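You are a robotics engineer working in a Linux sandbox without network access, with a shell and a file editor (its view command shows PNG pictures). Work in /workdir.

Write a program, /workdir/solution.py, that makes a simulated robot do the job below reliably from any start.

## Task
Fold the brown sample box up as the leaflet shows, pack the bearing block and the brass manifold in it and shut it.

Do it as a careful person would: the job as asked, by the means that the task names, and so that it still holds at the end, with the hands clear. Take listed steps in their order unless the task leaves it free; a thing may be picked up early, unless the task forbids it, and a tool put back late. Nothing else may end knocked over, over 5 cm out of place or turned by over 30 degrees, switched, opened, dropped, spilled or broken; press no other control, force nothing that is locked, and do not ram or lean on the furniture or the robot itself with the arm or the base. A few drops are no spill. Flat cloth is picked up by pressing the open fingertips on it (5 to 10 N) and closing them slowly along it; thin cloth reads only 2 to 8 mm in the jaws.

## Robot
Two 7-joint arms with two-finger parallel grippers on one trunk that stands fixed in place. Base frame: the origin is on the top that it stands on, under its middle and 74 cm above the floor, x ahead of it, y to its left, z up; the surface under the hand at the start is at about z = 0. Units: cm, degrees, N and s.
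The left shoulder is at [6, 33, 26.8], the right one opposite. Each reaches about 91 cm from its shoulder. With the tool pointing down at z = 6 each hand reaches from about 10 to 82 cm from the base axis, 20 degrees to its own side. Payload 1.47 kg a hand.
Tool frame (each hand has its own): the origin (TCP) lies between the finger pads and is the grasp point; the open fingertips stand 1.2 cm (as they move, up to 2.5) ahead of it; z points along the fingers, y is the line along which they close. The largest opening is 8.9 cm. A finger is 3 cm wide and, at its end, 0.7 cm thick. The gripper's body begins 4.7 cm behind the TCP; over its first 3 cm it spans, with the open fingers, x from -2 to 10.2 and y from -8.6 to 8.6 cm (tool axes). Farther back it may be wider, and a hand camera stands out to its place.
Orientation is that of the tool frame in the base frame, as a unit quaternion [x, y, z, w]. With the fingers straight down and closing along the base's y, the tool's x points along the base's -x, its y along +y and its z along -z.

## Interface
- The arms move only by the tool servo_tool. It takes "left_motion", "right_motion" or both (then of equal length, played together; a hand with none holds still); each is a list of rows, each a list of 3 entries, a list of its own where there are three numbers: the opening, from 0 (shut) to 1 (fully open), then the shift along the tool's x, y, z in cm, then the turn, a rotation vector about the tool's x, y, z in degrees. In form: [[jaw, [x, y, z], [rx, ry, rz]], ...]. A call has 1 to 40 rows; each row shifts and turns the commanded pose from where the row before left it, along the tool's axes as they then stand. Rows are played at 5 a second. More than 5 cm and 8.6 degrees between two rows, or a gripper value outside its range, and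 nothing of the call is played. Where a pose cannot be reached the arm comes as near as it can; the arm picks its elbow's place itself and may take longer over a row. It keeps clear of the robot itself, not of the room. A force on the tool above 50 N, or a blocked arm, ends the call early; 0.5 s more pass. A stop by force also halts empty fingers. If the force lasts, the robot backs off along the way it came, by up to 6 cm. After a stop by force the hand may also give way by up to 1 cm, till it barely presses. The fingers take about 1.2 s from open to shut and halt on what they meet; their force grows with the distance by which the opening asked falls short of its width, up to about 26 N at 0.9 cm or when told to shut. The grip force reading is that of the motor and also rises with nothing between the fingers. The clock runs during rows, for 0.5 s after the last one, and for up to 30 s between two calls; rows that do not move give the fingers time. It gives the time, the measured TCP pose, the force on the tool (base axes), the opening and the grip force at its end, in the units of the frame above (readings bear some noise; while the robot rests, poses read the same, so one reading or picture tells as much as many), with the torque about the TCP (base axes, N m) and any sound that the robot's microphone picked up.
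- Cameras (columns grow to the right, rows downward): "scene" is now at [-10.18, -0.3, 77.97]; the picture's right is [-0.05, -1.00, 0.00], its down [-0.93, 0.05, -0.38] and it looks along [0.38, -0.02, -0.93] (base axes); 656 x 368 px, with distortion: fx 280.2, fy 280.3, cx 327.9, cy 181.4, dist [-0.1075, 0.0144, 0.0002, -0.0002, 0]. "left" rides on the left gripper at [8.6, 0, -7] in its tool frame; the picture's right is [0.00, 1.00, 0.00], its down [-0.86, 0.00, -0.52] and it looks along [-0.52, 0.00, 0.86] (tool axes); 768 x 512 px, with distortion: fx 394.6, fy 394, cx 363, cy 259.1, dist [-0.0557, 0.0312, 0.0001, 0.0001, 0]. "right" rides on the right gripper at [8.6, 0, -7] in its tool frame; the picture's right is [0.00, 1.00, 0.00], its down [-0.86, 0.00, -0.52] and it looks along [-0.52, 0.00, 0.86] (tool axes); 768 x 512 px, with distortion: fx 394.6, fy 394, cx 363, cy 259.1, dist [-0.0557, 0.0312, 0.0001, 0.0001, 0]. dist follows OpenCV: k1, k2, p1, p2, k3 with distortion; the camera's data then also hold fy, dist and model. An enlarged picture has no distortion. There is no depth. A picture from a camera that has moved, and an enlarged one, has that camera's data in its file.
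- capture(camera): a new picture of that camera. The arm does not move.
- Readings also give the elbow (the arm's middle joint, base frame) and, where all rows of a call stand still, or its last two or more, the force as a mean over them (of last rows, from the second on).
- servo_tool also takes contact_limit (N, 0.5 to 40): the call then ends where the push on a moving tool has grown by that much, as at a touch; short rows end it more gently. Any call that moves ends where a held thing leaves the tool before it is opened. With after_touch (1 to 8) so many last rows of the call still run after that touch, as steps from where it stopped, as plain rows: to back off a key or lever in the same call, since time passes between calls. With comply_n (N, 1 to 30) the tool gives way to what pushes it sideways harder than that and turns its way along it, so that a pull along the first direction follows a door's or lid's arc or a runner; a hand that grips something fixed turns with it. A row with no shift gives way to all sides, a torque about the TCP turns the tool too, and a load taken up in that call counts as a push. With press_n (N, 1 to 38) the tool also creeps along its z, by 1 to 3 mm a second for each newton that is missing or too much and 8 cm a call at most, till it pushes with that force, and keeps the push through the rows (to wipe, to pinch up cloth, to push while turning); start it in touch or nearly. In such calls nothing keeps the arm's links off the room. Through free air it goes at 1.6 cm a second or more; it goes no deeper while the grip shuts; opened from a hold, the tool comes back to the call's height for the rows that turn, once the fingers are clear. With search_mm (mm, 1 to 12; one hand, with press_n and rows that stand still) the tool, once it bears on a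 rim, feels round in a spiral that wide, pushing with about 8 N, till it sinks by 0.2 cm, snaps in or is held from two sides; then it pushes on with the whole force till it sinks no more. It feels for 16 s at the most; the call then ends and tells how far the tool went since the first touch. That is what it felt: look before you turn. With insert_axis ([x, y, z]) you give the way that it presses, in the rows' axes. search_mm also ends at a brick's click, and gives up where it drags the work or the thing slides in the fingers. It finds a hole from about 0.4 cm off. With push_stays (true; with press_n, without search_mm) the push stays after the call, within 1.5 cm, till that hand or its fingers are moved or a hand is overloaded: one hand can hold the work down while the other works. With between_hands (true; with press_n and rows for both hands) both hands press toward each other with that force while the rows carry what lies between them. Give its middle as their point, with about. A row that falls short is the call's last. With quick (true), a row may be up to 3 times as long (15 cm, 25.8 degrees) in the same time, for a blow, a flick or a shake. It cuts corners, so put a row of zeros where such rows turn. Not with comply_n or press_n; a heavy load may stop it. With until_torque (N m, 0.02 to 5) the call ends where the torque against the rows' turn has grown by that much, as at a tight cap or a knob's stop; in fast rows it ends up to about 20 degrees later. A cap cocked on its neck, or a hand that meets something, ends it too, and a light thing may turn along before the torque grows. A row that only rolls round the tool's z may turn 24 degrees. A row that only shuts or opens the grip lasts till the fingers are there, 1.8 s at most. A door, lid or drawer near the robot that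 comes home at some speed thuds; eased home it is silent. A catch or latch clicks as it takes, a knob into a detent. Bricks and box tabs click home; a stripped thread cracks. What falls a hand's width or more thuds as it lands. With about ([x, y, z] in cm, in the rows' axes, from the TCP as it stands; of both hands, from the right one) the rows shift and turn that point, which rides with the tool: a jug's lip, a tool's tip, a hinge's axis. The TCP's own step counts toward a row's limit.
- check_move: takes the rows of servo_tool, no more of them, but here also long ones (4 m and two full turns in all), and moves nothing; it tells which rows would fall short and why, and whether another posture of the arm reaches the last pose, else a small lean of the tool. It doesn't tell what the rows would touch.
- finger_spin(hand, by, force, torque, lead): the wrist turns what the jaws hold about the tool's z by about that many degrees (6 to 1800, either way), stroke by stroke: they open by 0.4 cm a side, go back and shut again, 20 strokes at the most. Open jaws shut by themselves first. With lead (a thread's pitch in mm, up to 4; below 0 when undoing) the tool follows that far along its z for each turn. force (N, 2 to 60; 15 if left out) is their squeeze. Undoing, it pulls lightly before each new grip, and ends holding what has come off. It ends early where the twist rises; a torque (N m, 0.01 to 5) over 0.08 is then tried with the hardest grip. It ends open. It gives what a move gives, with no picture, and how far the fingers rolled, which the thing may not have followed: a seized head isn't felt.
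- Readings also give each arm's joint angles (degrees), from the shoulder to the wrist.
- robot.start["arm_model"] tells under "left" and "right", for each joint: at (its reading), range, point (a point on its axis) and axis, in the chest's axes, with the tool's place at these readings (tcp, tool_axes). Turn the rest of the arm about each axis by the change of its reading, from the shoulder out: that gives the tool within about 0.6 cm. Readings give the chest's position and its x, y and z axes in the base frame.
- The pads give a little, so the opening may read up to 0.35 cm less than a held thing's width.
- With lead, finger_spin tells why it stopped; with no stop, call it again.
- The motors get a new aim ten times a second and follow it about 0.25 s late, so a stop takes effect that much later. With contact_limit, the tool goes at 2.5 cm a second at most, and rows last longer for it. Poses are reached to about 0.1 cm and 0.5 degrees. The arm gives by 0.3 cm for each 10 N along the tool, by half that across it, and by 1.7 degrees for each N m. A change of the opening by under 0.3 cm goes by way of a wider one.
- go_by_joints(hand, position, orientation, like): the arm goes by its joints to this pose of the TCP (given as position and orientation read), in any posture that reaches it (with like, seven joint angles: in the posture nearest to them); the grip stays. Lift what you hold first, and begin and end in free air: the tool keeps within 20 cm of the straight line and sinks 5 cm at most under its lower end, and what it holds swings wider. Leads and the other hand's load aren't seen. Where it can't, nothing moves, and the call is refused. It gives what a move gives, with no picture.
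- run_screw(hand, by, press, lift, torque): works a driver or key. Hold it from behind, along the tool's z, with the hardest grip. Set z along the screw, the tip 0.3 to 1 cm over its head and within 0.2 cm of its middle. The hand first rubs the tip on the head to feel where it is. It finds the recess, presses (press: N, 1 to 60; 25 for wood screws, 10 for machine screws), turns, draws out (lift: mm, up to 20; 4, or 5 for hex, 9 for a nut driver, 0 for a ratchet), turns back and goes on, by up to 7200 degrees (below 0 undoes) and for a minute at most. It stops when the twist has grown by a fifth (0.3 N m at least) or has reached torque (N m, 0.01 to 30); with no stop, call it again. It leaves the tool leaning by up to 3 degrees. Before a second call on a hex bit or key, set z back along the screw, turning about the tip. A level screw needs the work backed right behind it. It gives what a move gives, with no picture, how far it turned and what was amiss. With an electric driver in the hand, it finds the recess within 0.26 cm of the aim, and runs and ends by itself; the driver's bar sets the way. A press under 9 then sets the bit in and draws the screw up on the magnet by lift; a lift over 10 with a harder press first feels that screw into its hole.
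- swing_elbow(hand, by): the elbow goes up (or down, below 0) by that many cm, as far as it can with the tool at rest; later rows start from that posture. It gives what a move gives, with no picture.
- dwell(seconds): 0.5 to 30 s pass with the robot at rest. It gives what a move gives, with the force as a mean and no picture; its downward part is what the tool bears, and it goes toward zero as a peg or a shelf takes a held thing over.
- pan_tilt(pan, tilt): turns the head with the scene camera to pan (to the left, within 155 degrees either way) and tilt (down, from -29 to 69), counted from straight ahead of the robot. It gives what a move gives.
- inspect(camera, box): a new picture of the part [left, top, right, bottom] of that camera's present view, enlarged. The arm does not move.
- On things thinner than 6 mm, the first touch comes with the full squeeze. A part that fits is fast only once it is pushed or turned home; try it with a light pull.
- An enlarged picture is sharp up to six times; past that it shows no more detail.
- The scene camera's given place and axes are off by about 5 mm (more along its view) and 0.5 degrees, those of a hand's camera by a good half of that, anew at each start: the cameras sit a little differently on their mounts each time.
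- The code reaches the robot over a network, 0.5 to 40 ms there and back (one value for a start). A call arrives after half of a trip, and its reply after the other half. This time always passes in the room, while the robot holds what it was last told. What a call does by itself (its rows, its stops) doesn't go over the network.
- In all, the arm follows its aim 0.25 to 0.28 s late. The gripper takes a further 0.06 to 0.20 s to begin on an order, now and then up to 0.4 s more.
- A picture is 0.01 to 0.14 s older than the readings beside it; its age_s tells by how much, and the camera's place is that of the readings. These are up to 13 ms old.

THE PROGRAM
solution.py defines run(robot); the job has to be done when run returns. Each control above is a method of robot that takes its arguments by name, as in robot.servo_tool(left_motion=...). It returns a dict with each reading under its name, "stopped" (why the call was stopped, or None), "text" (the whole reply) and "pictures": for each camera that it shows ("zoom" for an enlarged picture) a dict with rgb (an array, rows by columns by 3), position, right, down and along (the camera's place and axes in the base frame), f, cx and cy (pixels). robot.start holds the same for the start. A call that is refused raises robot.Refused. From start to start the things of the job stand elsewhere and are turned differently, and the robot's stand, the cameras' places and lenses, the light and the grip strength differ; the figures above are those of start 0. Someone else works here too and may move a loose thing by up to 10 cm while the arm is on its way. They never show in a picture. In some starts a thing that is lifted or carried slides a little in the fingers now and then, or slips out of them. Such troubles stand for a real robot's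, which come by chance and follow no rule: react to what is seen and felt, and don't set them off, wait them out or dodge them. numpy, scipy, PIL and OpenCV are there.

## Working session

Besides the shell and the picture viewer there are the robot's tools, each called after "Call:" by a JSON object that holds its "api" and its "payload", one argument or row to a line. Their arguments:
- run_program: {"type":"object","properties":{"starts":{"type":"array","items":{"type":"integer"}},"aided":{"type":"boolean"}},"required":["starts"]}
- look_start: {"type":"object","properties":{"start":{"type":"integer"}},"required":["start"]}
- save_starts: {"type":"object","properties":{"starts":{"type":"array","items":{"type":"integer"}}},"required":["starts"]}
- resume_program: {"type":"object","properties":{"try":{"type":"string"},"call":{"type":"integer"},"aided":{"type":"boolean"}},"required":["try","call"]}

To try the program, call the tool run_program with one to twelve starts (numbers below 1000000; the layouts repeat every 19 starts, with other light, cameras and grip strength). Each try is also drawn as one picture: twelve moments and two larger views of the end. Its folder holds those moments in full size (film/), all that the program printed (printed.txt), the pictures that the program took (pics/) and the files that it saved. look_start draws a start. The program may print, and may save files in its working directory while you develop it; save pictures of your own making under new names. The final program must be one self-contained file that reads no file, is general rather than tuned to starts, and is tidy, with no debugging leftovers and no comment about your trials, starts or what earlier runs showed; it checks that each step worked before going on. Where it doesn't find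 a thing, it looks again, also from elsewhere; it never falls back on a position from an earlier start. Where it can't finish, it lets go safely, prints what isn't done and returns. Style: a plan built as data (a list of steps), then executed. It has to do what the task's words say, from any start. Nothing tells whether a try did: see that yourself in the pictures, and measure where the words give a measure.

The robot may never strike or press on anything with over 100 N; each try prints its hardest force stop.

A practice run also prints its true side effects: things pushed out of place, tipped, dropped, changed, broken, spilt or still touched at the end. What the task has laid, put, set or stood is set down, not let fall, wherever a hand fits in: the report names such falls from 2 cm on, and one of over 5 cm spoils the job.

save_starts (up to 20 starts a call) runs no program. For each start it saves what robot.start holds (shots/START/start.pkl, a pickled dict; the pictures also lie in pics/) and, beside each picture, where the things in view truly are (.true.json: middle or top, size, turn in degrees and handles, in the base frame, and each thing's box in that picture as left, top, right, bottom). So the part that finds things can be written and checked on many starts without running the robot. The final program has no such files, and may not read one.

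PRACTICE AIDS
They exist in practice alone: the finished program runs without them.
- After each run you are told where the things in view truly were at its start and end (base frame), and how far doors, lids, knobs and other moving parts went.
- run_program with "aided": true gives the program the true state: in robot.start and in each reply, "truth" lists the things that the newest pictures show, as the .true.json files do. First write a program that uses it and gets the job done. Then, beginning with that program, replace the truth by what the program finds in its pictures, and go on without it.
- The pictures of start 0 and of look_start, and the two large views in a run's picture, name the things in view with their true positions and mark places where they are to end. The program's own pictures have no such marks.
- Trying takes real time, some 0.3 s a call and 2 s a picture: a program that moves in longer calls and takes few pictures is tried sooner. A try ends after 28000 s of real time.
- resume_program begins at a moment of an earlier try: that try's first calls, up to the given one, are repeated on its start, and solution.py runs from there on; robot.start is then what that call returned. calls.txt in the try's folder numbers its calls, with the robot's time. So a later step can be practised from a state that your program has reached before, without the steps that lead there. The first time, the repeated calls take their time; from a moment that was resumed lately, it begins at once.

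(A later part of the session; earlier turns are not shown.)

```bash
cd /workdir; for f in e18 e19 e20; do echo "== $f"; cat dev/$f.py; done; cat dev/pr.sh dev/sheet.py; sed -n 1,200p dev/lib1.py
```

```text
== e18
def lidframe(b,cam):
    T=b.angles(cam); yaw=T['box']['yaw'] if 'box' in T else b.yaw; c=np.array(T['box lid']['centre']); log('   lid',c,T.get('box',{}).get('centre'),T.get('box',{}).get('tilt'))
    b.setbox(c-21.1*hv(yaw+90),yaw)
def swing(b,a,back=0):
    Q=Rax([1,0,0],-a); R=Q@down(90,37,-90)
    return b.W(np.array([0,8.15,0.15])+Q@np.array([8.65,-6.65,1.85])-R[:,2]*back,R)
def run(robot):
    b=Bot(robot); g='right'; h='left'; b.angles(g,update=True)
    unhold(b,h,[0,14,14]); b.move(h,[b.W([4,40,20],down(45))])
    R=down(90); b.move(g,[(*b.W([8.65,0,9],R),3/OPEN),b.W([8.65,0,2],R)]); b.grip(g,0)
    b.move(g,[b.W([8.65,0,2.05],R),b.W([7.9,-13,2.05],R)],2.0); b.grip(g,3/OPEN); b.grip(g,3/OPEN); b.shift(g,[0,0,7]); b.angles(g,update=True)
    b.move(g,[swing(b,0,8),swing(b,0)]); b.grip(g,0); b.show(g,'pinch',True)
    b.move(g,[swing(b,a) for a in np.linspace(0,45,8)],rest=1); b.show(g,45,True); b.angles('scene')
    b.move(g,[swing(b,a) for a in np.linspace(45,88,8)],rest=10); b.show(g,88,True); b.angles('scene')
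    b.move(g,[swing(b,a) for a in np.linspace(88,48,7)]); b.grip(g,3/OPEN); b.grip(g,3/OPEN); b.move(g,[swing(b,48,9)]); lidframe(b,g+' scene')
    Rh=down(0,15,-90); b.move(g,[(*b.W([2,19,16],down(45)),0)])
    hold(b,g,(0,19),Rh,go=False); lidframe(b,g)
    b.move(h,[b.W([8,36,14],down(90,6,0))])
    wall(b,h,(8.2,23.5),0,4.45,90,top=153,secs=6,go=False,lap=1.3,upd=lidframe)
    b.move(h,[b.W([6,34,12],down(90)),b.W([-12,34,12],down(90,6,180))]); lean_on(b,g,30)
    wall(b,h,(-8.2,23.5),180,4.45,-90,top=153,secs=6,go=False,lap=1.3,upd=lidframe)
    b.move(h,[b.W([-4,36,12],down(45)),b.W([0,36,9],down(0,6,90))]); lean_on(b,g,30)
    wall(b,h,(0,28.9),90,4.5,-90,top=95,secs=1,go=False,lap=1.3,upd=lidframe)
    b.move(h,[b.W([4,40,18],down(0,6,90))]); unhold(b,g,[2,19,18]); lidframe(b,h+' scene')
== e19
def run(robot):
    b=Bot(robot); g='right'; h='left'; lidframe(b,g+' scene')
    b.goto(g,*swing(b,31,12)); b.move(g,[(*swing(b,31,7),3/OPEN),swing(b,31)]); b.grip(g,0); b.show(g,'pinch',True)
    b.move(g,[swing(b,a) for a in np.linspace(31,0,7)],rest=1); b.show(g,0,True); b.grip(g,3/OPEN); b.grip(g,3/OPEN)
    b.move(g,[swing(b,0,9)]); b.angles(g+' scene',update=True)
    R=down(0,45,-90); low=np.array([4,-7.85,5.85+0.46]); log(b.arm[g].natural(*b.W(low,R)))
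    b.goto(g,*b.W(low+[0,-2,14],R))
    b.move(g,[(*b.W(low+[0,-1,5],R),0),b.W(low+[0,0,1],R),b.W(low,R),b.W(low-[0,0,0.2],R)],rest=3); lean_on(b,g,25); b.show(g,'',True); b.angles(g)
    x=-2.5
    def S(bw,ps,r,lam=25):
        t=np.array([8.15,0.15])+5.55*np.array([cosd(bw),sind(bw)])+r*np.array([cosd(ps),sind(ps)])+0.15*np.array([sind(ps),-cosd(ps)])
        e=0.65*np.array([cosd(lam),-sind(lam)]); n=np.array([sind(ps),-cosd(ps)])
        t=t+e*np.clip(e@n*8,-1,1)
        return b.W([x,t[0],t[1]],down(180,lam,90))
    for p in (b.W([x,31,22],down(180,50,90)),S(35,35,13,60),S(90,115,10,40)): log(b.arm[h].natural(*p))
    b.angles('scene')
== e20
def run(robot):
    b=Bot(robot); g='right'; h='left'; inside(b,'scene'); x=1.0
    b.move(g,[edge(b,x,(-9.5,3),-45,1),edge(b,x,(-9.5,4.8),-45,1),edge(b,x,(-8.35,4.8),-45,1)]); b.show(g,'stop',True)
    K=chainpt(30,0,15.2)
    b.goto(h,*edge(b,x,K+[3,8],24,-1)[:2]); b.move(h,[edge(b,x,K+[2,-1.0],24,-1),edge(b,x,K+[0.1,-1.0],24,-1)]); b.show(h,'at',True); b.angles('scene')
    path=[(30,0,15.2,1.0,24),(50,6,15.2,1.6,30),(62,11,15.2,2.2,35),(72,16,11.5,0,35),(85,25,8,0,30),(90,38,6.3,0,25),(90,52,6.6,0,25),(90,65,7.0,0,22)]
    for p,q in zip(path,path[1:]):
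        way=[]
        for t in np.linspace(0,1,6)[1:]:
            bw,l,r,lap,lam=np.array(p)+(np.array(q)-p)*t; way.append(edge(b,x,chainpt(bw,l,r)-[0,lap],lam,-1))
        b.move(h,way,rest=2); b.show(h,q); b.show(g); b.angles('scene '+h)
    A=chainpt(90,65,7.0)
    b.move(h,[cup(b,x,A,20,w) for w in np.linspace(0,OPEN,16)],rest=3); b.show(h,'open'); b.angles('scene '+h)
    b.move(h,[cup(b,x,A,30,OPEN),cup2(b,x,22,8.0)],1.0,4,rest=2); b.show(h,'cup'); b.angles('scene '+h+' '+g)
    b.move(g,[edge(b,x,(-12,4.8),-45,1),edge(b,x,(-12,8.0),-35,1)]); b.angles(g)
    b.move(g,[edge(b,x,(-9.0,8.0),-35,1),edge(b,x,(-7.5,8.0),-30,1)],0.5,rest=2); b.show(g,'flap'); b.show(h); b.angles(g+' '+h)
    b.move(g,[edge(b,x,(-6.0,8.0),-30,1)],0.5,rest=2); b.show(g,'flap'); b.show(h); b.angles(g+' '+h)
    b.both({h:[cup2(b,x,al,7.9) for al in np.linspace(22,12,7)[1:]],g:[edge(b,x,(-6.0-0.3*t,8.0-1.2*t),-30,1) for t in np.linspace(0,1,7)[1:]]},rest=2); b.show(g,'in'); b.show(h); b.angles(g+' '+h)
    b.move(g,[edge(b,x,(-9,7.0),-30,1)],0.5,rest=2); b.show(h); b.angles(g+' '+h)
    b.move(g,[edge(b,x,(-9,11.0),-30,1),edge(b,x,(-5.5,11),-20,-1),edge(b,x,(-5.5,9),-20,-1)]); b.angles(g)
    b.move(g,[edge(b,x,(-5.5,7),-20,-1)],0.5,rest=2); b.show(g,'down'); b.angles(g+' '+h)
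    b.move(g,[edge(b,x,(-5.5,5.7),-20,-1)],0.3,rest=8); b.show(g,'shut'); b.angles(g+' '+h); log(b.last.get('heard'))
    b.shift(h,[0,1,0],0.5); b.shift(h,[0,8,14]); b.angles(h)
    b.shift(g,[0,0,2],0.5); b.angles(g+' '+h); b.shift(g,[0,-6,12]); b.last=b.r.dwell(seconds=10); b.angles(g+' scene')
#!/bin/bash
# print the newest try's output
d=$(ls -dt /workdir/runs/*/ | head -1); (tail -n 3 $d/printed.txt; cat $d/log.txt) | cut -c1-${1:-220}
import sys,cv2,glob,os,numpy as np
d=max(glob.glob('/workdir/runs/*/'),key=os.path.getmtime)
a=sys.argv[1:]
if a and a[0].startswith('r'): d=glob.glob('/workdir/runs/%s_*/'%a[0][1:])[0]; a=a[1:]
ims=[]
for k in a:
    im=cv2.imread(d+('p%02d.png'%int(k) if k.isdigit() else k+'.png'))
    w=600 if len(a)<=4 else 450
    im=cv2.resize(im,(w,int(w*im.shape[0]/im.shape[1])),interpolation=cv2.INTER_AREA)
    im=cv2.copyMakeBorder(im,0,max(0,w*2//3-im.shape[0]),0,0,0)[:w*2//3]
    cv2.putText(im,k,(5,22),0,0.7,(0,255,255),2); ims.append(im)
n=2 if len(a)<=4 else 3
while len(ims)%n: ims.append(ims[0]*0)
cv2.imwrite('/workdir/v/a.png',np.vstack([np.hstack(ims[i:i+n]) for i in range(0,len(ims),n)]))
import cv2, numpy as np, time, pickle
from scipy.spatial.transform import Rotation as Rot
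np.set_printoptions(precision=2,suppress=True,linewidth=160)
LOG=open('log.txt','w')
def log(*a): print(*a,file=LOG,flush=True)
def unit(v):
    v=np.asarray(v,float); return v/np.linalg.norm(v)
def Rz(a): return Rot.from_euler('z',a,degrees=True).as_matrix()
def Rax(ax,a): return Rot.from_rotvec(unit(ax)*np.radians(a)).as_matrix()
def frame(z,x):
    z=unit(z); x=np.asarray(x,float); x=unit(x-z*(x@z)); return np.column_stack([x,np.cross(z,x),z])
def hv(a): return np.array([np.cos(np.radians(a)),np.sin(np.radians(a)),0])
def down(cam_az,lean=0,toward=0):
    """tool down, camera at azimuth cam_az, its body leaning by lean towards azimuth toward"""
    return Rax(hv(toward+90),lean)@frame([0,0,-1],hv(cam_az))
def sind(a): return np.sin(np.radians(a))
def cosd(a): return np.cos(np.radians(a))
TIP=np.array([0,0,2.45])
HANDS=('left','right')
class Bot:
    def __init__(s,robot):
        s.r=robot; s.last=robot.start; s.cmd={}
        s.jaw={h:min(1,max(0,robot.start[h+'_gripper_width']/8.89)) for h in HANDS}
        s.arm={h:Arm(robot.start,h) for h in HANDS}
        for h in HANDS:
            if s.jaw[h]<0.02: s.jaw[h]=0.
            s.sync(h,np.linalg.norm(s.F(h))>4)
        s.o=np.zeros(3); s.B=np.eye(3); s.k=0; s.old={}
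    def setbox(s,c,yaw): s.o=np.array([c[0],c[1],0.]); s.B=Rz(yaw); s.yaw=yaw
    def W(s,p,R,pt=TIP): 
        Q=s.B@R; return s.o+s.B@np.asarray(p,float)-Q@np.asarray(pt,float),Q
    def sync(s,h,load=False):
        p,R=s.pose(h)
        if load: p=p-s.F(h)*0.03
        s.cmd[h]=(p,R)
    def pose(s,h): return np.array(s.last[h+'_position'],float),Rot.from_quat(s.last[h+'_orientation']).as_matrix()
    def F(s,h): return np.array(s.last[h+'_contact_force'])
    def q(s,h): return np.array(s.last[h+'_joint angles'])
    def rows(s,h,way,step=4.0,turn=8.0):
        p,R=s.cmd[h]; out=[]
        for w in way:
            q,Q=np.asarray(w[0],float),w[1]; j=w[2] if len(w)>2 and w[2] is not None else s.jaw[h]
            rv=Rot.from_matrix(R.T@Q).as_rotvec()
            n=max(1,int(np.ceil(max(np.linalg.norm(q-p)/step,np.degrees(np.linalg.norm(rv))/turn)-1e-6)))
            d=(q-p)/n; dR=Rot.from_rotvec(rv/n).as_matrix()
            for i in range(n):
                out.append([float(j),(R.T@d).tolist(),np.degrees(rv/n).tolist()]); R=R@dR
            p=q; s.jaw[h]=j
        s.cmd[h]=(p,R)
        return out
    def both(s,ways,step=4.0,turn=8.0,rest=0,**kw):
        rows={h:s.rows(h,w,step,turn) for h,w in ways.items()}
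        n=max(len(r) for r in rows.values())+rest
        for h in rows: rows[h]+=[[float(s.jaw[h]),[0,0,0],[0,0,0]]]*(n-len(rows[h]))
        for i in range(0,n,40):
            s.last=s.r.servo_tool(**{h+'_motion':r[i:i+40] for h,r in rows.items()},**kw)
            extra=[l for l in s.last['text'].split('\n') if not l.startswith(('time','left_','right_','chest','head','left joints','right joints','stops so far'))]
            if extra: log('   >>',' | '.join(extra)[:330])
            if 'out of reach' in s.last['text'] or 'passed its limit' in s.last['text']:
                for h in rows: s.sync(h); s.show(h,'ABORT',True)
                s.angles(' '.join(list(rows)+['scene'])); raise RuntimeError('abort')
            if s.last['stopped']:
                for h in rows: s.sync(h)
                break
        for h in rows:
            if 'press_n' in kw or 'comply_n' in kw: s.sync(h,True)
        return s.last
    def move(s,h,way,step=4.0,turn=8.0,**kw): return s.both({h:way},step,turn,**kw)
    def shift(s,h,d,step=4.0,**kw): p,R=s.cmd[h]; return s.move(h,[(p+s.B@np.array(d,float),R)],step,**kw)
    def goto(s,h,p,R,like=None):
        if like is None:
            like,e=s.arm[h].natural(p,R)
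            if e>0.1: log('IK fails',p,e)
        s.last=s.r.go_by_joints(hand=h,position=[float(a) for a in p],orientation=Rot.from_matrix(R).as_quat().tolist(),like=[float(a) for a in like])
        s.cmd[h]=(np.array(p,float),R)
        if s.last['stopped']: log('STOP',h,s.last['stopped']); s.sync(h)
    def grip(s,h,j): return s.move(h,[(*s.cmd[h],j)])
    def show(s,h,tag='',q=False):
        p,R=s.pose(h); c,C=s.cmd[h]
        log(tag,h[0],'t',s.last['time'],'tip',s.B.T@(p+R@TIP-s.o),'err',s.B.T@(p-c),'%.1f'%np.degrees(Rot.from_matrix(R.T@C).magnitude()),'F',s.B.T@s.F(h),'w',s.last[h+'_gripper_width'],s.q(h).round().astype(int) if q else '')
    def pic(s,cam,name=None,box=None):
        r=s.r.capture(camera=cam) if box is None else s.r.inspect(camera=cam,box=box)
        p=r['pictures'][cam if box is None else 'zoom']; s.seen=r
        if name:
            cv2.imwrite(name+'.png',p['rgb'][:,:,::-1]); pickle.dump(dict(p,truth=r.get('truth')),open(name+'.pkl','wb'))
        return p
    def truth(s,r=None):
        return {t['name'].replace('brown sample ',''):t for t in (r or s.seen).get('truth',[])}
    def angles(s,cam='scene',tag='',update=False):
        T={}
        for c in cam.split(): s.k+=1; s.pic(c,'p%02d'%s.k); T.update(s.truth())
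        b=T.get('box')
        if b and update: s.setbox(b['centre'],b['yaw'])
        log('  [%d]'%s.k,tag,b and (b['centre'],b['yaw'],b['tilt']),' '.join('%s=%g'%(''.join(w[0] for w in k[4:].split()),t['now']) for k,t in T.items() if 'now' in t and k.startswith('box') and abs(t['now']-s.old.get(k,0))>0.35))
        s.old.update({k:t['now'] for k,t in T.items() if 'now' in t and abs(t['now']-s.old.get(k,0))>0.35})
        return T
```

Call:
{"api": "run_program", "payload": {
  "starts": [0,1,2,5,6,7,8,9,10,11,14,16],
  "aided": true
}}

```text
start 0: the program ran to its end; ended at 16 s after 15 calls; force stops 0; side effects: none; picture: runs/055_start0/film.png
truly, at the start (base frame, cm): brown sample box middle [4.8, 15.9, 0.2], turned 2.0 degrees; bearing block middle [50.9, -12.7, 0.9], turned 148.0 degrees; brown sample box inside top [4.8, 16.0, 0.3], turned 2.0 degrees; brass manifold middle [23.6, 24.3, 0.9], turned 85.0 degrees; leaflet middle [39.2, 28.6, 13.3], turned -89.0 degrees; stapler arm middle [34.5, -10.9, 4.1], turned to -0.0 degrees (shut 0.0, open 9.0); stapler middle [34.5, -11.0, 1.6], turned 77.0 degrees; notebook middle [45.0, 71.0, 0.7], turned -82.0 degrees; brown sample box right front ear middle [16.6, 5.6, 0.2], turned to -0.0 degrees (shut 90.0, open 0.0); brown sample box right side middle [16.2, 16.3, 0.2], turned to -0.0 degrees (shut 90.0, open 0.0); brown sample box right lid wing middle [14.3, 37.9, 0.2], turned to 0.0 degrees (shut 90.0, open 0.0); brown sample box right back ear middle [15.8, 27.1, 0.2], turned to 0.0 degrees (shut 90.0, open 0.0)
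truly, at the end (base frame, cm): brown sample box middle [4.8, 15.9, 0.2], turned 2.0 degrees; bearing block middle [50.9, -12.7, 0.9], turned 148.0 degrees; brown sample box inside top [4.8, 16.0, 0.3], turned 2.0 degrees; brass manifold middle [23.6, 24.3, 0.9], turned 85.0 degrees; leaflet middle [39.2, 28.6, 13.3], turned -89.0 degrees
truly, parts that move: stapler arm turns from 0 (shut) to 9 (open) degrees: -0 at the start, -0 to -0 on the way, -0 at the end; brown sample box right front ear turns from 90 (shut) to 0 (open) degrees: -0 at the start, -0 to -0 on the way, -0 at the end; brown sample box right side turns from 90 (shut) to 0 (open) degrees: -0 at the start, -0 to -0 on the way, -0 at the end; brown sample box right lid wing turns from 90 (shut) to 0 (open) degrees: 0 at the start, 0 to 0 on the way, 0 at the end; brown sample box right back ear turns from 90 (shut) to 0 (open) degrees: 0 at the start, 0 to 0 on the way, 0 at the end

start 1: the program ran to its end; ended at 20 s after 15 calls; force stops 0; side effects: none; picture: runs/055_start1/film.png
truly, at the start (base frame, cm): brown sample box middle [-0.3, -16.4, 0.2], turned -9.0 degrees; bearing block middle [50.4, -42.5, 0.9], turned -180.0 degrees; brown sample box inside top [-0.3, -16.2, 0.3], turned -9.0 degrees; brass manifold middle [28.7, 32.1, 0.9], turned -148.0 degrees; stapler arm middle [34.5, -35.9, 4.1], turned to -0.0 degrees (shut 0.0, open 9.0); leaflet middle [33.0, -0.2, 13.3], turned -94.0 degrees; stapler middle [34.5, -36.0, 1.6], turned 77.0 degrees
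truly, at the end (base frame, cm): brown sample box middle [-0.3, -16.4, 0.2], turned -9.0 degrees; bearing block middle [50.4, -42.5, 0.9], turned -180.0 degrees; brown sample box inside top [-0.3, -16.2, 0.3], turned -9.0 degrees; brass manifold middle [28.7, 32.1, 0.9], turned -148.0 degrees
truly, parts that move: stapler arm turns from 0 (shut) to 9 (open) degrees: -0 at the start, -0 to -0 on the way, -0 at the end

start 2: the program ran to its end; ended at 19 s after 15 calls; force stops 0; side effects: none; picture: runs/055_start2/film.png
truly, at the start (base frame, cm): brown sample box middle [9.0, -14.2, 0.2], turned -1.0 degrees; bearing block middle [47.7, -43.6, 0.9], turned -88.0 degrees; brown sample box inside top [9.0, -14.0, 0.3], turned -1.0 degrees; brass manifold middle [26.8, 21.1, 0.9], turned 136.0 degrees; leaflet middle [47.7, -6.2, 13.3], turned -98.0 degrees; stapler arm middle [39.5, -40.9, 4.1], turned to -0.0 degrees (shut 0.0, open 9.0); stapler middle [39.5, -41.0, 1.6], turned 77.0 degrees; brown sample box right back ear middle [20.6, -3.6, 0.2], turned to 0.0 degrees (shut 90.0, open 0.0); brown sample box right side middle [20.4, -14.4, 0.2], turned to -0.0 degrees (shut 90.0, open 0.0); brown sample box right lid wing middle [19.7, 7.3, 0.2], turned to 0.0 degrees (shut 90.0, open 0.0); brown sample box right front ear middle [20.2, -25.1, 0.2], turned to -0.0 degrees (shut 90.0, open 0.0); brown sample box back wall middle [9.2, -3.2, 0.2], turned to -0.0 degrees (shut 90.0, open 0.0); brown sample box lid middle [9.4, 7.2, 0.2], turned to 0.0 degrees (shut 90.0, open 0.0); brown sample box inner wall middle [8.7, -31.2, 0.2], turned to -0.0 degrees (shut 90.0, open 0.0)
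truly, at the end (base frame, cm): brown sample box middle [9.0, -14.2, 0.2], turned -1.0 degrees; bearing block middle [47.7, -43.6, 0.9], turned -88.0 degrees; brown sample box inside top [9.0, -14.0, 0.3], turned -1.0 degrees; brass manifold middle [26.8, 21.1, 0.9], turned 136.0 degrees; leaflet middle [47.7, -6.2, 13.3], turned -98.0 degrees
truly, parts that move: stapler arm turns from 0 (shut) to 9 (open) degrees: -0 at the start, -0 to -0 on the way, -0 at the end; brown sample box right back ear turns from 90 (shut) to 0 (open) degrees: 0 at the start, 0 to 0 on the way, 0 at the end; brown sample box right side turns from 90 (shut) to 0 (open) degrees: -0 at the start, -0 to -0 on the way, -0 at the end; brown sample box right lid wing turns from 90 (shut) to 0 (open) degrees: 0 at the start, 0 to 0 on the way, 0 at the end; brown sample box right front ear turns from 90 (shut) to 0 (open) degrees: -0 at the start, -0 to -0 on the way, -0 at the end; brown sample box back wall turns from 90 (shut) to 0 (open) degrees: -0 at the start, -0 to -0 on the way, -0 at the end; brown sample box lid turns from 90 (shut) to 0 (open) degrees: 0 at the start, 0 to 0 on the way, 0 at the end; brown sample box inner wall turns from 90 (shut) to 0 (open) degrees: -0 at the start, -0 to -0 on the way, -0 at the end

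start 5: the program ran to its end; ended at 18 s after 15 calls; force stops 0; side effects: none; picture: runs/055_start5/film.png
truly, at the start (base frame, cm): brown sample box middle [15.6, 13.8, 0.2], turned -7.0 degrees; bearing block middle [28.4, -6.2, 0.9], turned -58.0 degrees; brown sample box inside top [15.6, 13.9, 0.3], turned -7.0 degrees; brass manifold middle [22.0, 54.8, 0.9], turned 104.0 degrees; leaflet middle [48.5, 16.0, 13.3], turned -100.0 degrees; stapler arm middle [39.5, -15.9, 4.1], turned to -0.0 degrees (shut 0.0, open 9.0); stapler middle [39.5, -16.0, 1.6], turned 77.0 degrees; brown sample box right front ear middle [25.6, 1.7, 0.2], turned to -0.0 degrees (shut 90.0, open 0.0); brown sample box right side middle [26.9, 12.3, 0.2], turned to -0.0 degrees (shut 90.0, open 0.0); brown sample box right back ear middle [28.2, 23.0, 0.2], turned to 0.0 degrees (shut 90.0, open 0.0); brown sample box front wall middle [14.2, 2.9, 0.2], turned to -0.0 degrees (shut 90.0, open 0.0); brown sample box lid flap middle [19.5, 44.8, 0.2], turned to 0.0 degrees (shut 90.0, open 0.0); brown sample box wall top middle [13.8, -0.1, 0.2], turned to -0.0 degrees (shut 90.0, open 0.0); brown sample box inner wall middle [13.5, -3.2, 0.2], turned to -0.0 degrees (shut 90.0, open 0.0); brown sample box right lid wing middle [28.5, 34.0, 0.2], turned to 0.0 degrees (shut 90.0, open 0.0); brown sample box back wall middle [17.0, 24.6, 0.2], turned to -0.0 degrees (shut 90.0, open 0.0)
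truly, at the end (base frame, cm): brown sample box middle [15.6, 13.8, 0.2], turned -7.0 degrees; bearing block middle [28.4, -6.2, 0.9], turned -58.0 degrees; brown sample box inside top [15.6, 13.9, 0.3], turned -7.0 degrees; brass manifold middle [22.0, 54.8, 0.9], turned 104.0 degrees; leaflet middle [48.5, 16.0, 13.3], turned -100.0 degrees; stapler arm middle [39.5, -15.9, 4.1], turned to -0.0 degrees (shut 0.0, open 9.0)
truly, parts that move: stapler arm turns from 0 (shut) to 9 (open) degrees: -0 at the start, -0 to -0 on the way, -0 at the end; brown sample box right front ear turns from 90 (shut) to 0 (open) degrees: -0 at the start, -0 to -0 on the way, -0 at the end; brown sample box right side turns from 90 (shut) to 0 (open) degrees: -0 at the start, -0 to -0 on the way, -0 at the end; brown sample box right back ear turns from 90 (shut) to 0 (open) degrees: 0 at the start, 0 to 0 on the way, 0 at the end; brown sample box front wall turns from 90 (shut) to 0 (open) degrees: -0 at the start, -0 to -0 on the way, -0 at the end; brown sample box lid flap turns from 90 (shut) to 0 (open) degrees: 0 at the start, 0 to 0 on the way, 0 at the end; brown sample box wall top turns from 90 (shut) to 0 (open) degrees: -0 at the start, -0 to -0 on the way, -0 at the end; brown sample box inner wall turns from 90 (shut) to 0 (open) degrees: -0 at the start, -0 to -0 on the way, -0 at the end

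start 6: the program ran to its end; ended at 18 s after 15 calls; force stops 0; side effects: none; picture: runs/055_start6/film.png
truly, at the start (base frame, cm): brown sample box middle [24.7, 29.7, 0.2], turned -36.0 degrees; bearing block middle [36.7, -20.9, 0.9], turned 55.0 degrees; brown sample box inside top [24.8, 29.8, 0.3], turned -36.0 degrees; brass manifold middle [58.8, 42.0, 0.9], turned -41.0 degrees; leaflet middle [46.1, 9.1, 13.3], turned -133.0 degrees; brown sample box right front ear middle [27.8, 14.3, 0.2], turned to -0.0 degrees (shut 90.0, open 0.0); brown sample box right side middle [34.0, 23.0, 0.2], turned to -0.0 degrees (shut 90.0, open 0.0); brown sample box lid middle [37.1, 47.0, 0.2], turned to 0.0 degrees (shut 90.0, open 0.0); brown sample box lid flap middle [42.9, 55.1, 0.2], turned to 0.0 degrees (shut 90.0, open 0.0); brown sample box left lid wing middle [28.9, 53.3, 0.2], turned to 0.0 degrees (shut 90.0, open 0.0); brown sample box right lid wing middle [45.7, 41.3, 0.2], turned to 0.0 degrees (shut 90.0, open 0.0); brown sample box back wall middle [31.1, 38.6, 0.2], turned to -0.0 degrees (shut 90.0, open 0.0); stapler arm middle [20.3, -14.4, 4.1], turned to -0.0 degrees (shut 0.0, open 9.0); brown sample box front wall middle [18.4, 20.8, 0.2], turned to -0.0 degrees (shut 90.0, open 0.0); brown sample box wall top middle [16.6, 18.3, 0.2], turned to -0.0 degrees (shut 90.0, open 0.0); brown sample box right back ear middle [40.3, 31.8, 0.2], turned to 0.0 degrees (shut 90.0, open 0.0)
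truly, at the end (base frame, cm): brown sample box middle [24.7, 29.7, 0.2], turned -36.0 degrees; bearing block middle [36.7, -20.9, 0.9], turned 55.0 degrees; brown sample box inside top [24.8, 29.8, 0.3], turned -36.0 degrees; brass manifold middle [58.8, 42.0, 0.9], turned -41.0 degrees; leaflet middle [46.1, 9.1, 13.3], turned -133.0 degrees
truly, parts that move: brown sample box right front ear turns from 90 (shut) to 0 (open) degrees: -0 at the start, -0 to -0 on the way, -0 at the end; brown sample box right side turns from 90 (shut) to 0 (open) degrees: -0 at the start, -0 to -0 on the way, -0 at the end; brown sample box lid turns from 90 (shut) to 0 (open) degrees: 0 at the start, 0 to 0 on the way, 0 at the end; brown sample box lid flap turns from 90 (shut) to 0 (open) degrees: 0 at the start, 0 to 0 on the way, 0 at the end; brown sample box left lid wing turns from 90 (shut) to 0 (open) degrees: 0 at the start, 0 to 0 on the way, 0 at the end; brown sample box right lid wing turns from 90 (shut) to 0 (open) degrees: 0 at the start, 0 to 0 on the way, 0 at the end; brown sample box back wall turns from 90 (shut) to 0 (open) degrees: -0 at the start, -0 to -0 on the way, -0 at the end; stapler arm turns from 0 (shut) to 9 (open) degrees: -0 at the start, -0 to -0 on the way, -0 at the end

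start 7: the program ran to its end; ended at 18 s after 15 calls; force stops 0; side effects: none; picture: runs/055_start7/film.png
truly, at the start (base frame, cm): brown sample box middle [23.6, 26.1, 0.2], turned -63.0 degrees; bearing block middle [25.4, -23.1, 0.9], turned -111.0 degrees; brown sample box inside top [23.7, 26.2, 0.3], turned -63.0 degrees; brass manifold middle [55.4, 48.3, 0.9], turned -168.0 degrees; leaflet middle [49.4, 8.5, 13.3], turned -134.0 degrees; brown sample box right side middle [28.8, 15.9, 0.2], turned to -0.0 degrees (shut 90.0, open 0.0); brown sample box left lid wing middle [38.1, 45.2, 0.2], turned to 0.0 degrees (shut 90.0, open 0.0); brown sample box right back ear middle [38.4, 20.9, 0.2], turned to 0.0 degrees (shut 90.0, open 0.0); stapler arm middle [20.3, -14.4, 4.1], turned to -0.0 degrees (shut 0.0, open 9.0); brown sample box right front ear middle [19.2, 11.0, 0.2], turned to -0.0 degrees (shut 90.0, open 0.0); brown sample box lid middle [42.5, 35.9, 0.2], turned to 0.0 degrees (shut 90.0, open 0.0); brown sample box lid flap middle [51.3, 40.4, 0.2], turned to 0.0 degrees (shut 90.0, open 0.0); brown sample box left back ear middle [27.9, 41.2, 0.2], turned to 0.0 degrees (shut 90.0, open 0.0); stapler middle [20.2, -14.5, 1.6], turned 32.0 degrees; brown sample box right lid wing middle [47.5, 26.8, 0.2], turned to 0.0 degrees (shut 90.0, open 0.0); brown sample box back wall middle [33.3, 31.1, 0.2], turned to -0.0 degrees (shut 90.0, open 0.0)
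truly, at the end (base frame, cm): brown sample box middle [23.6, 26.1, 0.2], turned -63.0 degrees; bearing block middle [25.4, -23.1, 0.9], turned -111.0 degrees; brown sample box inside top [23.7, 26.2, 0.3], turned -63.0 degrees; brass manifold middle [55.4, 48.3, 0.9], turned -168.0 degrees; leaflet middle [49.4, 8.5, 13.3], turned -134.0 degrees
truly, parts that move: brown sample box right side turns from 90 (shut) to 0 (open) degrees: -0 at the start, -0 to -0 on the way, -0 at the end; brown sample box left lid wing turns from 90 (shut) to 0 (open) degrees: 0 at the start, 0 to 0 on the way, 0 at the end; brown sample box right back ear turns from 90 (shut) to 0 (open) degrees: 0 at the start, 0 to 0 on the way, 0 at the end; stapler arm turns from 0 (shut) to 9 (open) degrees: -0 at the start, -0 to -0 on the way, -0 at the end; brown sample box right front ear turns from 90 (shut) to 0 (open) degrees: -0 at the start, -0 to -0 on the way, -0 at the end; brown sample box lid turns from 90 (shut) to 0 (open) degrees: 0 at the start, 0 to 0 on the way, 0 at the end; brown sample box lid flap turns from 90 (shut) to 0 (open) degrees: 0 at the start, 0 to 0 on the way, 0 at the end; brown sample box left back ear turns from 90 (shut) to 0 (open) degrees: 0 at the start, 0 to 0 on the way, 0 at the end

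start 8: the program ran to its end; ended at 19 s after 15 calls; force stops 0; side effects: none; picture: runs/055_start8/film.png
truly, at the start (base frame, cm): brown sample box middle [16.5, -2.4, 0.2], turned 7.0 degrees; bearing block middle [57.7, -10.8, 0.9], turned 13.0 degrees; brown sample box inside top [16.5, -2.3, 0.3], turned 7.0 degrees; brass manifold middle [24.2, 43.5, 0.9], turned -47.0 degrees; leaflet middle [40.1, 11.9, 13.3], turned -85.0 degrees; stapler arm middle [39.5, -20.9, 4.1], turned to -0.0 degrees (shut 0.0, open 9.0); stapler middle [39.5, -21.0, 1.6], turned 77.0 degrees; brown sample box right front ear middle [29.2, -11.7, 0.2], turned to -0.0 degrees (shut 90.0, open 0.0); brown sample box right side middle [27.9, -1.0, 0.2], turned to -0.0 degrees (shut 90.0, open 0.0); brown sample box right lid wing middle [24.1, 20.3, 0.2], turned to 0.0 degrees (shut 90.0, open 0.0); brown sample box right back ear middle [26.5, 9.6, 0.2], turned to 0.0 degrees (shut 90.0, open 0.0); brown sample box front wall middle [17.9, -13.3, 0.2], turned to -0.0 degrees (shut 90.0, open 0.0); brown sample box wall top middle [18.3, -16.4, 0.2], turned to -0.0 degrees (shut 90.0, open 0.0); brown sample box inner wall middle [18.6, -19.4, 0.2], turned to -0.0 degrees (shut 90.0, open 0.0); brown sample box lid middle [13.9, 18.7, 0.2], turned to 0.0 degrees (shut 90.0, open 0.0); brown sample box lid flap middle [12.6, 28.6, 0.2], turned to 0.0 degrees (shut 90.0, open 0.0)
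truly, at the end (base frame, cm): brown sample box middle [16.5, -2.4, 0.2], turned 7.0 degrees; bearing block middle [57.7, -10.8, 0.9], turned 13.0 degrees; brown sample box inside top [16.5, -2.3, 0.3], turned 7.0 degrees; brass manifold middle [24.2, 43.5, 0.9], turned -47.0 degrees; leaflet middle [40.1, 11.9, 13.3], turned -85.0 degrees; stapler arm middle [39.5, -20.9, 4.1], turned to -0.0 degrees (shut 0.0, open 9.0)
truly, parts that move: stapler arm turns from 0 (shut) to 9 (open) degrees: -0 at the start, -0 to -0 on the way, -0 at the end; brown sample box right front ear turns from 90 (shut) to 0 (open) degrees: -0 at the start, -0 to -0 on the way, -0 at the end; brown sample box right side turns from 90 (shut) to 0 (open) degrees: -0 at the start, -0 to -0 on the way, -0 at the end; brown sample box right lid wing turns from 90 (shut) to 0 (open) degrees: 0 at the start, 0 to 0 on the way, 0 at the end; brown sample box right back ear turns from 90 (shut) to 0 (open) degrees: 0 at the start, 0 to 0 on the way, 0 at the end; brown sample box front wall turns from 90 (shut) to 0 (open) degrees: -0 at the start, -0 to -0 on the way, -0 at the end; brown sample box wall top turns from 90 (shut) to 0 (open) degrees: -0 at the start, -0 to -0 on the way, -0 at the end; brown sample box inner wall turns from 90 (shut) to 0 (open) degrees: -0 at the start, -0 to -0 on the way, -0 at the end

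start 9: the program ran to its end; ended at 18 s after 15 calls; force stops 0; side effects: none; picture: runs/055_start9/film.png
truly, at the start (base frame, cm): brown sample box middle [16.6, 11.4, 0.2], turned 17.0 degrees; bearing block middle [55.8, -15.6, 0.9], turned -57.0 degrees; brown sample box inside top [16.5, 11.5, 0.3], turned 17.0 degrees; leaflet middle [44.8, 20.0, 13.3], turned -89.0 degrees; stapler arm middle [39.5, -15.9, 4.1], turned to -0.0 degrees (shut 0.0, open 9.0); stapler middle [39.5, -16.0, 1.6], turned 77.0 degrees; brown sample box right front ear middle [30.6, 4.3, 0.2], turned to -0.0 degrees (shut 90.0, open 0.0); brown sample box right side middle [27.5, 14.6, 0.2], turned to -0.0 degrees (shut 90.0, open 0.0); brown sample box inner wall middle [21.4, -5.0, 0.2], turned to -0.0 degrees (shut 90.0, open 0.0); brown sample box wall top middle [20.6, -2.1, 0.2], turned to -0.0 degrees (shut 90.0, open 0.0); brown sample box front wall middle [19.7, 0.9, 0.2], turned to -0.0 degrees (shut 90.0, open 0.0); brown sample box right lid wing middle [20.3, 35.1, 0.2], turned to 0.0 degrees (shut 90.0, open 0.0); brown sample box right back ear middle [24.4, 24.9, 0.2], turned to 0.0 degrees (shut 90.0, open 0.0); notebook middle [50.0, 66.0, 0.7], turned -82.0 degrees
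truly, at the end (base frame, cm): brown sample box middle [16.6, 11.4, 0.2], turned 17.0 degrees; bearing block middle [55.8, -15.6, 0.9], turned -57.0 degrees; brown sample box inside top [16.5, 11.5, 0.3], turned 17.0 degrees; brass manifold middle [22.2, 55.9, 0.9], turned 114.0 degrees; leaflet middle [44.8, 20.0, 13.3], turned -89.0 degrees; stapler arm middle [39.5, -15.9, 4.1], turned to -0.0 degrees (shut 0.0, open 9.0)
truly, parts that move: stapler arm turns from 0 (shut) to 9 (open) degrees: -0 at the start, -0 to -0 on the way, -0 at the end; brown sample box right front ear turns from 90 (shut) to 0 (open) degrees: -0 at the start, -0 to -0 on the way, -0 at the end; brown sample box right side turns from 90 (shut) to 0 (open) degrees: -0 at the start, -0 to -0 on the way, -0 at the end; brown sample box inner wall turns from 90 (shut) to 0 (open) degrees: -0 at the start, -0 to -0 on the way, -0 at the end; brown sample box wall top turns from 90 (shut) to 0 (open) degrees: -0 at the start, -0 to -0 on the way, -0 at the end; brown sample box front wall turns from 90 (shut) to 0 (open) degrees: -0 at the start, -0 to -0 on the way, -0 at the end; brown sample box right lid wing turns from 90 (shut) to 0 (open) degrees: 0 at the start, 0 to 0 on the way, 0 at the end; brown sample box right back ear turns from 90 (shut) to 0 (open) degrees: 0 at the start, 0 to 0 on the way, 0 at the end

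start 10: the program ran to its end; ended at 17 s after 15 calls; force stops 0; side effects: none; picture: runs/055_start10/film.png
truly, at the start (base frame, cm): brown sample box middle [15.3, -13.6, 0.2], turned 2.0 degrees; brown sample box inside top [15.3, -13.4, 0.3], turned 2.0 degrees; brass manifold middle [30.4, 34.0, 0.9], turned 74.0 degrees; leaflet middle [41.2, 0.6, 13.3], turned -95.0 degrees; stapler arm middle [39.5, -30.9, 4.1], turned to -0.0 degrees (shut 0.0, open 9.0); stapler middle [39.5, -31.0, 1.6], turned 77.0 degrees; brown sample box right front ear middle [27.1, -23.9, 0.2], turned to -0.0 degrees (shut 90.0, open 0.0); brown sample box right side middle [26.7, -13.1, 0.2], turned to -0.0 degrees (shut 90.0, open 0.0); brown sample box right lid wing middle [24.7, 8.5, 0.2], turned to 0.0 degrees (shut 90.0, open 0.0); brown sample box right back ear middle [26.2, -2.4, 0.2], turned to 0.0 degrees (shut 90.0, open 0.0); brown sample box front wall middle [15.7, -24.5, 0.2], turned to -0.0 degrees (shut 90.0, open 0.0); brown sample box wall top middle [15.9, -27.6, 0.2], turned to -0.0 degrees (shut 90.0, open 0.0); brown sample box inner wall middle [16.0, -30.6, 0.2], turned to -0.0 degrees (shut 90.0, open 0.0); brown sample box lid middle [14.4, 7.7, 0.2], turned to 0.0 degrees (shut 90.0, open 0.0); brown sample box lid flap middle [14.0, 17.6, 0.2], turned to 0.0 degrees (shut 90.0, open 0.0); brown sample box back wall middle [14.8, -2.7, 0.2], turned to -0.0 degrees (shut 90.0, open 0.0)
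truly, at the end (base frame, cm): brown sample box middle [15.3, -13.6, 0.2], turned 2.0 degrees; bearing block middle [59.3, -10.3, 0.9], turned 134.0 degrees; brown sample box inside top [15.3, -13.4, 0.3], turned 2.0 degrees; brass manifold middle [30.4, 34.0, 0.9], turned 74.0 degrees; leaflet middle [41.2, 0.6, 13.3], turned -95.0 degrees
truly, parts that move: stapler arm turns from 0 (shut) to 9 (open) degrees: -0 at the start, -0 to -0 on the way, -0 at the end; brown sample box right front ear turns from 90 (shut) to 0 (open) degrees: -0 at the start, -0 to -0 on the way, -0 at the end; brown sample box right side turns from 90 (shut) to 0 (open) degrees: -0 at the start, -0 to -0 on the way, -0 at the end; brown sample box right lid wing turns from 90 (shut) to 0 (open) degrees: 0 at the start, 0 to 0 on the way, 0 at the end; brown sample box right back ear turns from 90 (shut) to 0 (open) degrees: 0 at the start, 0 to 0 on the way, 0 at the end; brown sample box front wall turns from 90 (shut) to 0 (open) degrees: -0 at the start, -0 to -0 on the way, -0 at the end; brown sample box wall top turns from 90 (shut) to 0 (open) degrees: -0 at the start, -0 to -0 on the way, -0 at the end; brown sample box inner wall turns from 90 (shut) to 0 (open) degrees: -0 at the start, -0 to -0 on the way, -0 at the end

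start 11: the program ran to its end; ended at 18 s after 15 calls; force stops 0; side effects: none; picture: runs/055_start11/film.png
truly, at the start (base frame, cm): brown sample box middle [1.8, -16.0, 0.2], turned -8.0 degrees; bearing block middle [49.5, -56.1, 0.9], turned -50.0 degrees; brown sample box inside top [1.8, -15.9, 0.3], turned -8.0 degrees; brass manifold middle [21.6, 24.5, 0.9], turned -19.0 degrees; leaflet middle [39.3, -9.5, 13.3], turned -93.0 degrees; stapler arm middle [34.5, -45.9, 4.1], turned to -0.0 degrees (shut 0.0, open 9.0); stapler middle [34.5, -46.0, 1.6], turned 77.0 degrees; brown sample box right lid wing middle [15.1, 3.9, 0.2], turned to 0.0 degrees (shut 90.0, open 0.0); brown sample box right back ear middle [14.6, -7.0, 0.2], turned to 0.0 degrees (shut 90.0, open 0.0)
truly, at the end (base frame, cm): brown sample box middle [1.8, -16.0, 0.2], turned -8.0 degrees; bearing block middle [49.5, -56.1, 0.9], turned -50.0 degrees; brown sample box inside top [1.8, -15.9, 0.3], turned -8.0 degrees; brass manifold middle [21.6, 24.5, 0.9], turned -19.0 degrees; leaflet middle [39.3, -9.5, 13.3], turned -93.0 degrees
truly, parts that move: stapler arm turns from 0 (shut) to 9 (open) degrees: -0 at the start, -0 to -0 on the way, -0 at the end; brown sample box right lid wing turns from 90 (shut) to 0 (open) degrees: 0 at the start, 0 to 0 on the way, 0 at the end; brown sample box right back ear turns from 90 (shut) to 0 (open) degrees: 0 at the start, 0 to 0 on the way, 0 at the end

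start 14: the program ran to its end; ended at 18 s after 15 calls; force stops 0; side effects: none; picture: runs/055_start14/film.png
truly, at the start (base frame, cm): brown sample box middle [9.9, -17.8, 0.2], turned 3.0 degrees; brown sample box inside top [9.9, -17.7, 0.3], turned 3.0 degrees; brass manifold middle [26.5, 24.6, 0.9], turned -21.0 degrees; leaflet middle [38.6, -6.1, 13.3], turned -101.0 degrees; stapler arm middle [39.5, -40.9, 4.1], turned to -0.0 degrees (shut 0.0, open 9.0); stapler middle [39.5, -41.0, 1.6], turned 77.0 degrees; brown sample box right lid wing middle [18.9, 4.4, 0.2], turned to 0.0 degrees (shut 90.0, open 0.0); brown sample box right back ear middle [20.6, -6.4, 0.2], turned to 0.0 degrees (shut 90.0, open 0.0); brown sample box right front ear middle [21.9, -27.9, 0.2], turned to -0.0 degrees (shut 90.0, open 0.0); brown sample box right side middle [21.3, -17.2, 0.2], turned to -0.0 degrees (shut 90.0, open 0.0); brown sample box lid middle [8.7, 3.5, 0.2], turned to 0.0 degrees (shut 90.0, open 0.0); brown sample box wall top middle [10.7, -31.8, 0.2], turned to -0.0 degrees (shut 90.0, open 0.0); brown sample box front wall middle [10.5, -28.7, 0.2], turned to -0.0 degrees (shut 90.0, open 0.0); brown sample box inner wall middle [10.9, -34.9, 0.2], turned to -0.0 degrees (shut 90.0, open 0.0); brown sample box lid flap middle [8.1, 13.4, 0.2], turned to 0.0 degrees (shut 90.0, open 0.0); brown sample box back wall middle [9.2, -6.9, 0.2], turned to -0.0 degrees (shut 90.0, open 0.0)
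truly, at the end (base frame, cm): brown sample box middle [9.9, -17.8, 0.2], turned 3.0 degrees; bearing block middle [56.5, -15.1, 0.9], turned 87.0 degrees; brown sample box inside top [9.9, -17.7, 0.3], turned 3.0 degrees; brass manifold middle [26.5, 24.6, 0.9], turned -21.0 degrees; leaflet middle [38.6, -6.1, 13.3], turned -101.0 degrees
truly, parts that move: stapler arm turns from 0 (shut) to 9 (open) degrees: -0 at the start, -0 to -0 on the way, -0 at the end; brown sample box right lid wing turns from 90 (shut) to 0 (open) degrees: 0 at the start, 0 to 0 on the way, 0 at the end; brown sample box right back ear turns from 90 (shut) to 0 (open) degrees: 0 at the start, 0 to 0 on the way, 0 at the end; brown sample box right front ear turns from 90 (shut) to 0 (open) degrees: -0 at the start, -0 to -0 on the way, -0 at the end; brown sample box right side turns from 90 (shut) to 0 (open) degrees: -0 at the start, -0 to -0 on the way, -0 at the end; brown sample box lid turns from 90 (shut) to 0 (open) degrees: 0 at the start, 0 to 0 on the way, 0 at the end; brown sample box wall top turns from 90 (shut) to 0 (open) degrees: -0 at the start, -0 to -0 on the way, -0 at the end; brown sample box front wall turns from 90 (shut) to 0 (open) degrees: -0 at the start, -0 to -0 on the way, -0 at the end

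start 16: the program ran to its end; ended at 19 s after 15 calls; force stops 0; side effects: none; picture: runs/055_start16/film.png
truly, at the start (base frame, cm): brown sample box middle [5.1, 16.6, 0.2], turned -4.0 degrees; bearing block middle [50.1, -0.6, 0.9], turned 117.0 degrees; brown sample box inside top [5.1, 16.8, 0.3], turned -4.0 degrees; brass manifold middle [25.9, 45.7, 0.9], turned -89.0 degrees; leaflet middle [30.7, 16.5, 13.3], turned -95.0 degrees; stapler arm middle [34.5, -15.9, 4.1], turned to -0.0 degrees (shut 0.0, open 9.0); stapler middle [34.5, -16.0, 1.6], turned 77.0 degrees; brown sample box right side middle [16.5, 15.7, 0.2], turned to -0.0 degrees (shut 90.0, open 0.0); brown sample box right front ear middle [15.6, 5.0, 0.2], turned to -0.0 degrees (shut 90.0, open 0.0); brown sample box lid flap middle [7.5, 47.8, 0.2], turned to 0.0 degrees (shut 90.0, open 0.0); brown sample box right back ear middle [17.3, 26.4, 0.2], turned to 0.0 degrees (shut 90.0, open 0.0)
truly, at the end (base frame, cm): brown sample box middle [5.1, 16.6, 0.2], turned -4.0 degrees; bearing block middle [50.1, -0.6, 0.9], turned 117.0 degrees; brown sample box inside top [5.1, 16.8, 0.3], turned -4.0 degrees; brass manifold middle [25.9, 45.7, 0.9], turned -89.0 degrees; leaflet middle [30.7, 16.5, 13.3], turned -95.0 degrees
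truly, parts that move: stapler arm turns from 0 (shut) to 9 (open) degrees: -0 at the start, -0 to -0 on the way, -0 at the end; brown sample box right side turns from 90 (shut) to 0 (open) degrees: -0 at the start, -0 to -0 on the way, -0 at the end; brown sample box right front ear turns from 90 (shut) to 0 (open) degrees: -0 at the start, -0 to -0 on the way, -0 at the end; brown sample box lid flap turns from 90 (shut) to 0 (open) degrees: 0 at the start, 0 to 0 on the way, 0 at the end; brown sample box right back ear turns from 90 (shut) to 0 (open) degrees: 0 at the start, 0 to 0 on the way, 0 at the end
```

```bash
cd /workdir; cat > dev/survey_sheet.py <<'E'
import sys,cv2,numpy as np
rows=[]
for s in sys.argv[2:]:
    ims=[cv2.imread('/workdir/runs/%s_start%s/p%02d.png'%(sys.argv[1],s,k)) for k in range(1,6)]
    ims=[cv2.resize(i,(int(220*i.shape[1]/i.shape[0]),220),interpolation=cv2.INTER_AREA) for i in ims]
    rows.append(np.hstack(ims))
cv2.imwrite('/workdir/v/a.png',np.vstack(rows))
E
python3 dev/survey_sheet.py 055 1 6 10 16; cat runs/055_start1/log.txt | cut -c1-200
```

```text
   6.2     l tip [35.51 44.97 43.48] err [-0.01 -0.03  0.02] F [ 0.3 -0.2 -0.3] w 0.0 [-28 -51  -4 130  13  74 -32]
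  11.1     r tip [ 35.51 -44.97  43.46] err [-0.    0.02 -0.  ] F [-0.1 -0.6  0. ] w 0.0 [-27 -51  -4 130  13  74 -31]
  11.1   [1 s] ([-0.3, -16.4, 0.2], -9.0, 0) 
  11.1   [2 l] ([-0.3, -16.4, 0.2], -9.0, 0) 
  11.1   [3 r] ([-0.3, -16.4, 0.2], -9.0, 0) 
  15.4     l tip [57.5  16.91 41.43] err [-0.01 -0.08 -0.03] F [-0.8 -0.5 -0.2] w 0.0 [ 17 -12   4 107 -12  56  25]
  19.5     r tip [ 57.55 -16.85  41.47] err [0.03 0.15 0.01] F [-0.6 -0.2 -0.3] w 0.0 [ 17 -11   4 107 -12  56  26]
  19.5   [4 l] ([-0.3, -16.4, 0.2], -9.0, 0) 
  19.5   [5 r] ([-0.3, -16.4, 0.2], -9.0, 0) 
```

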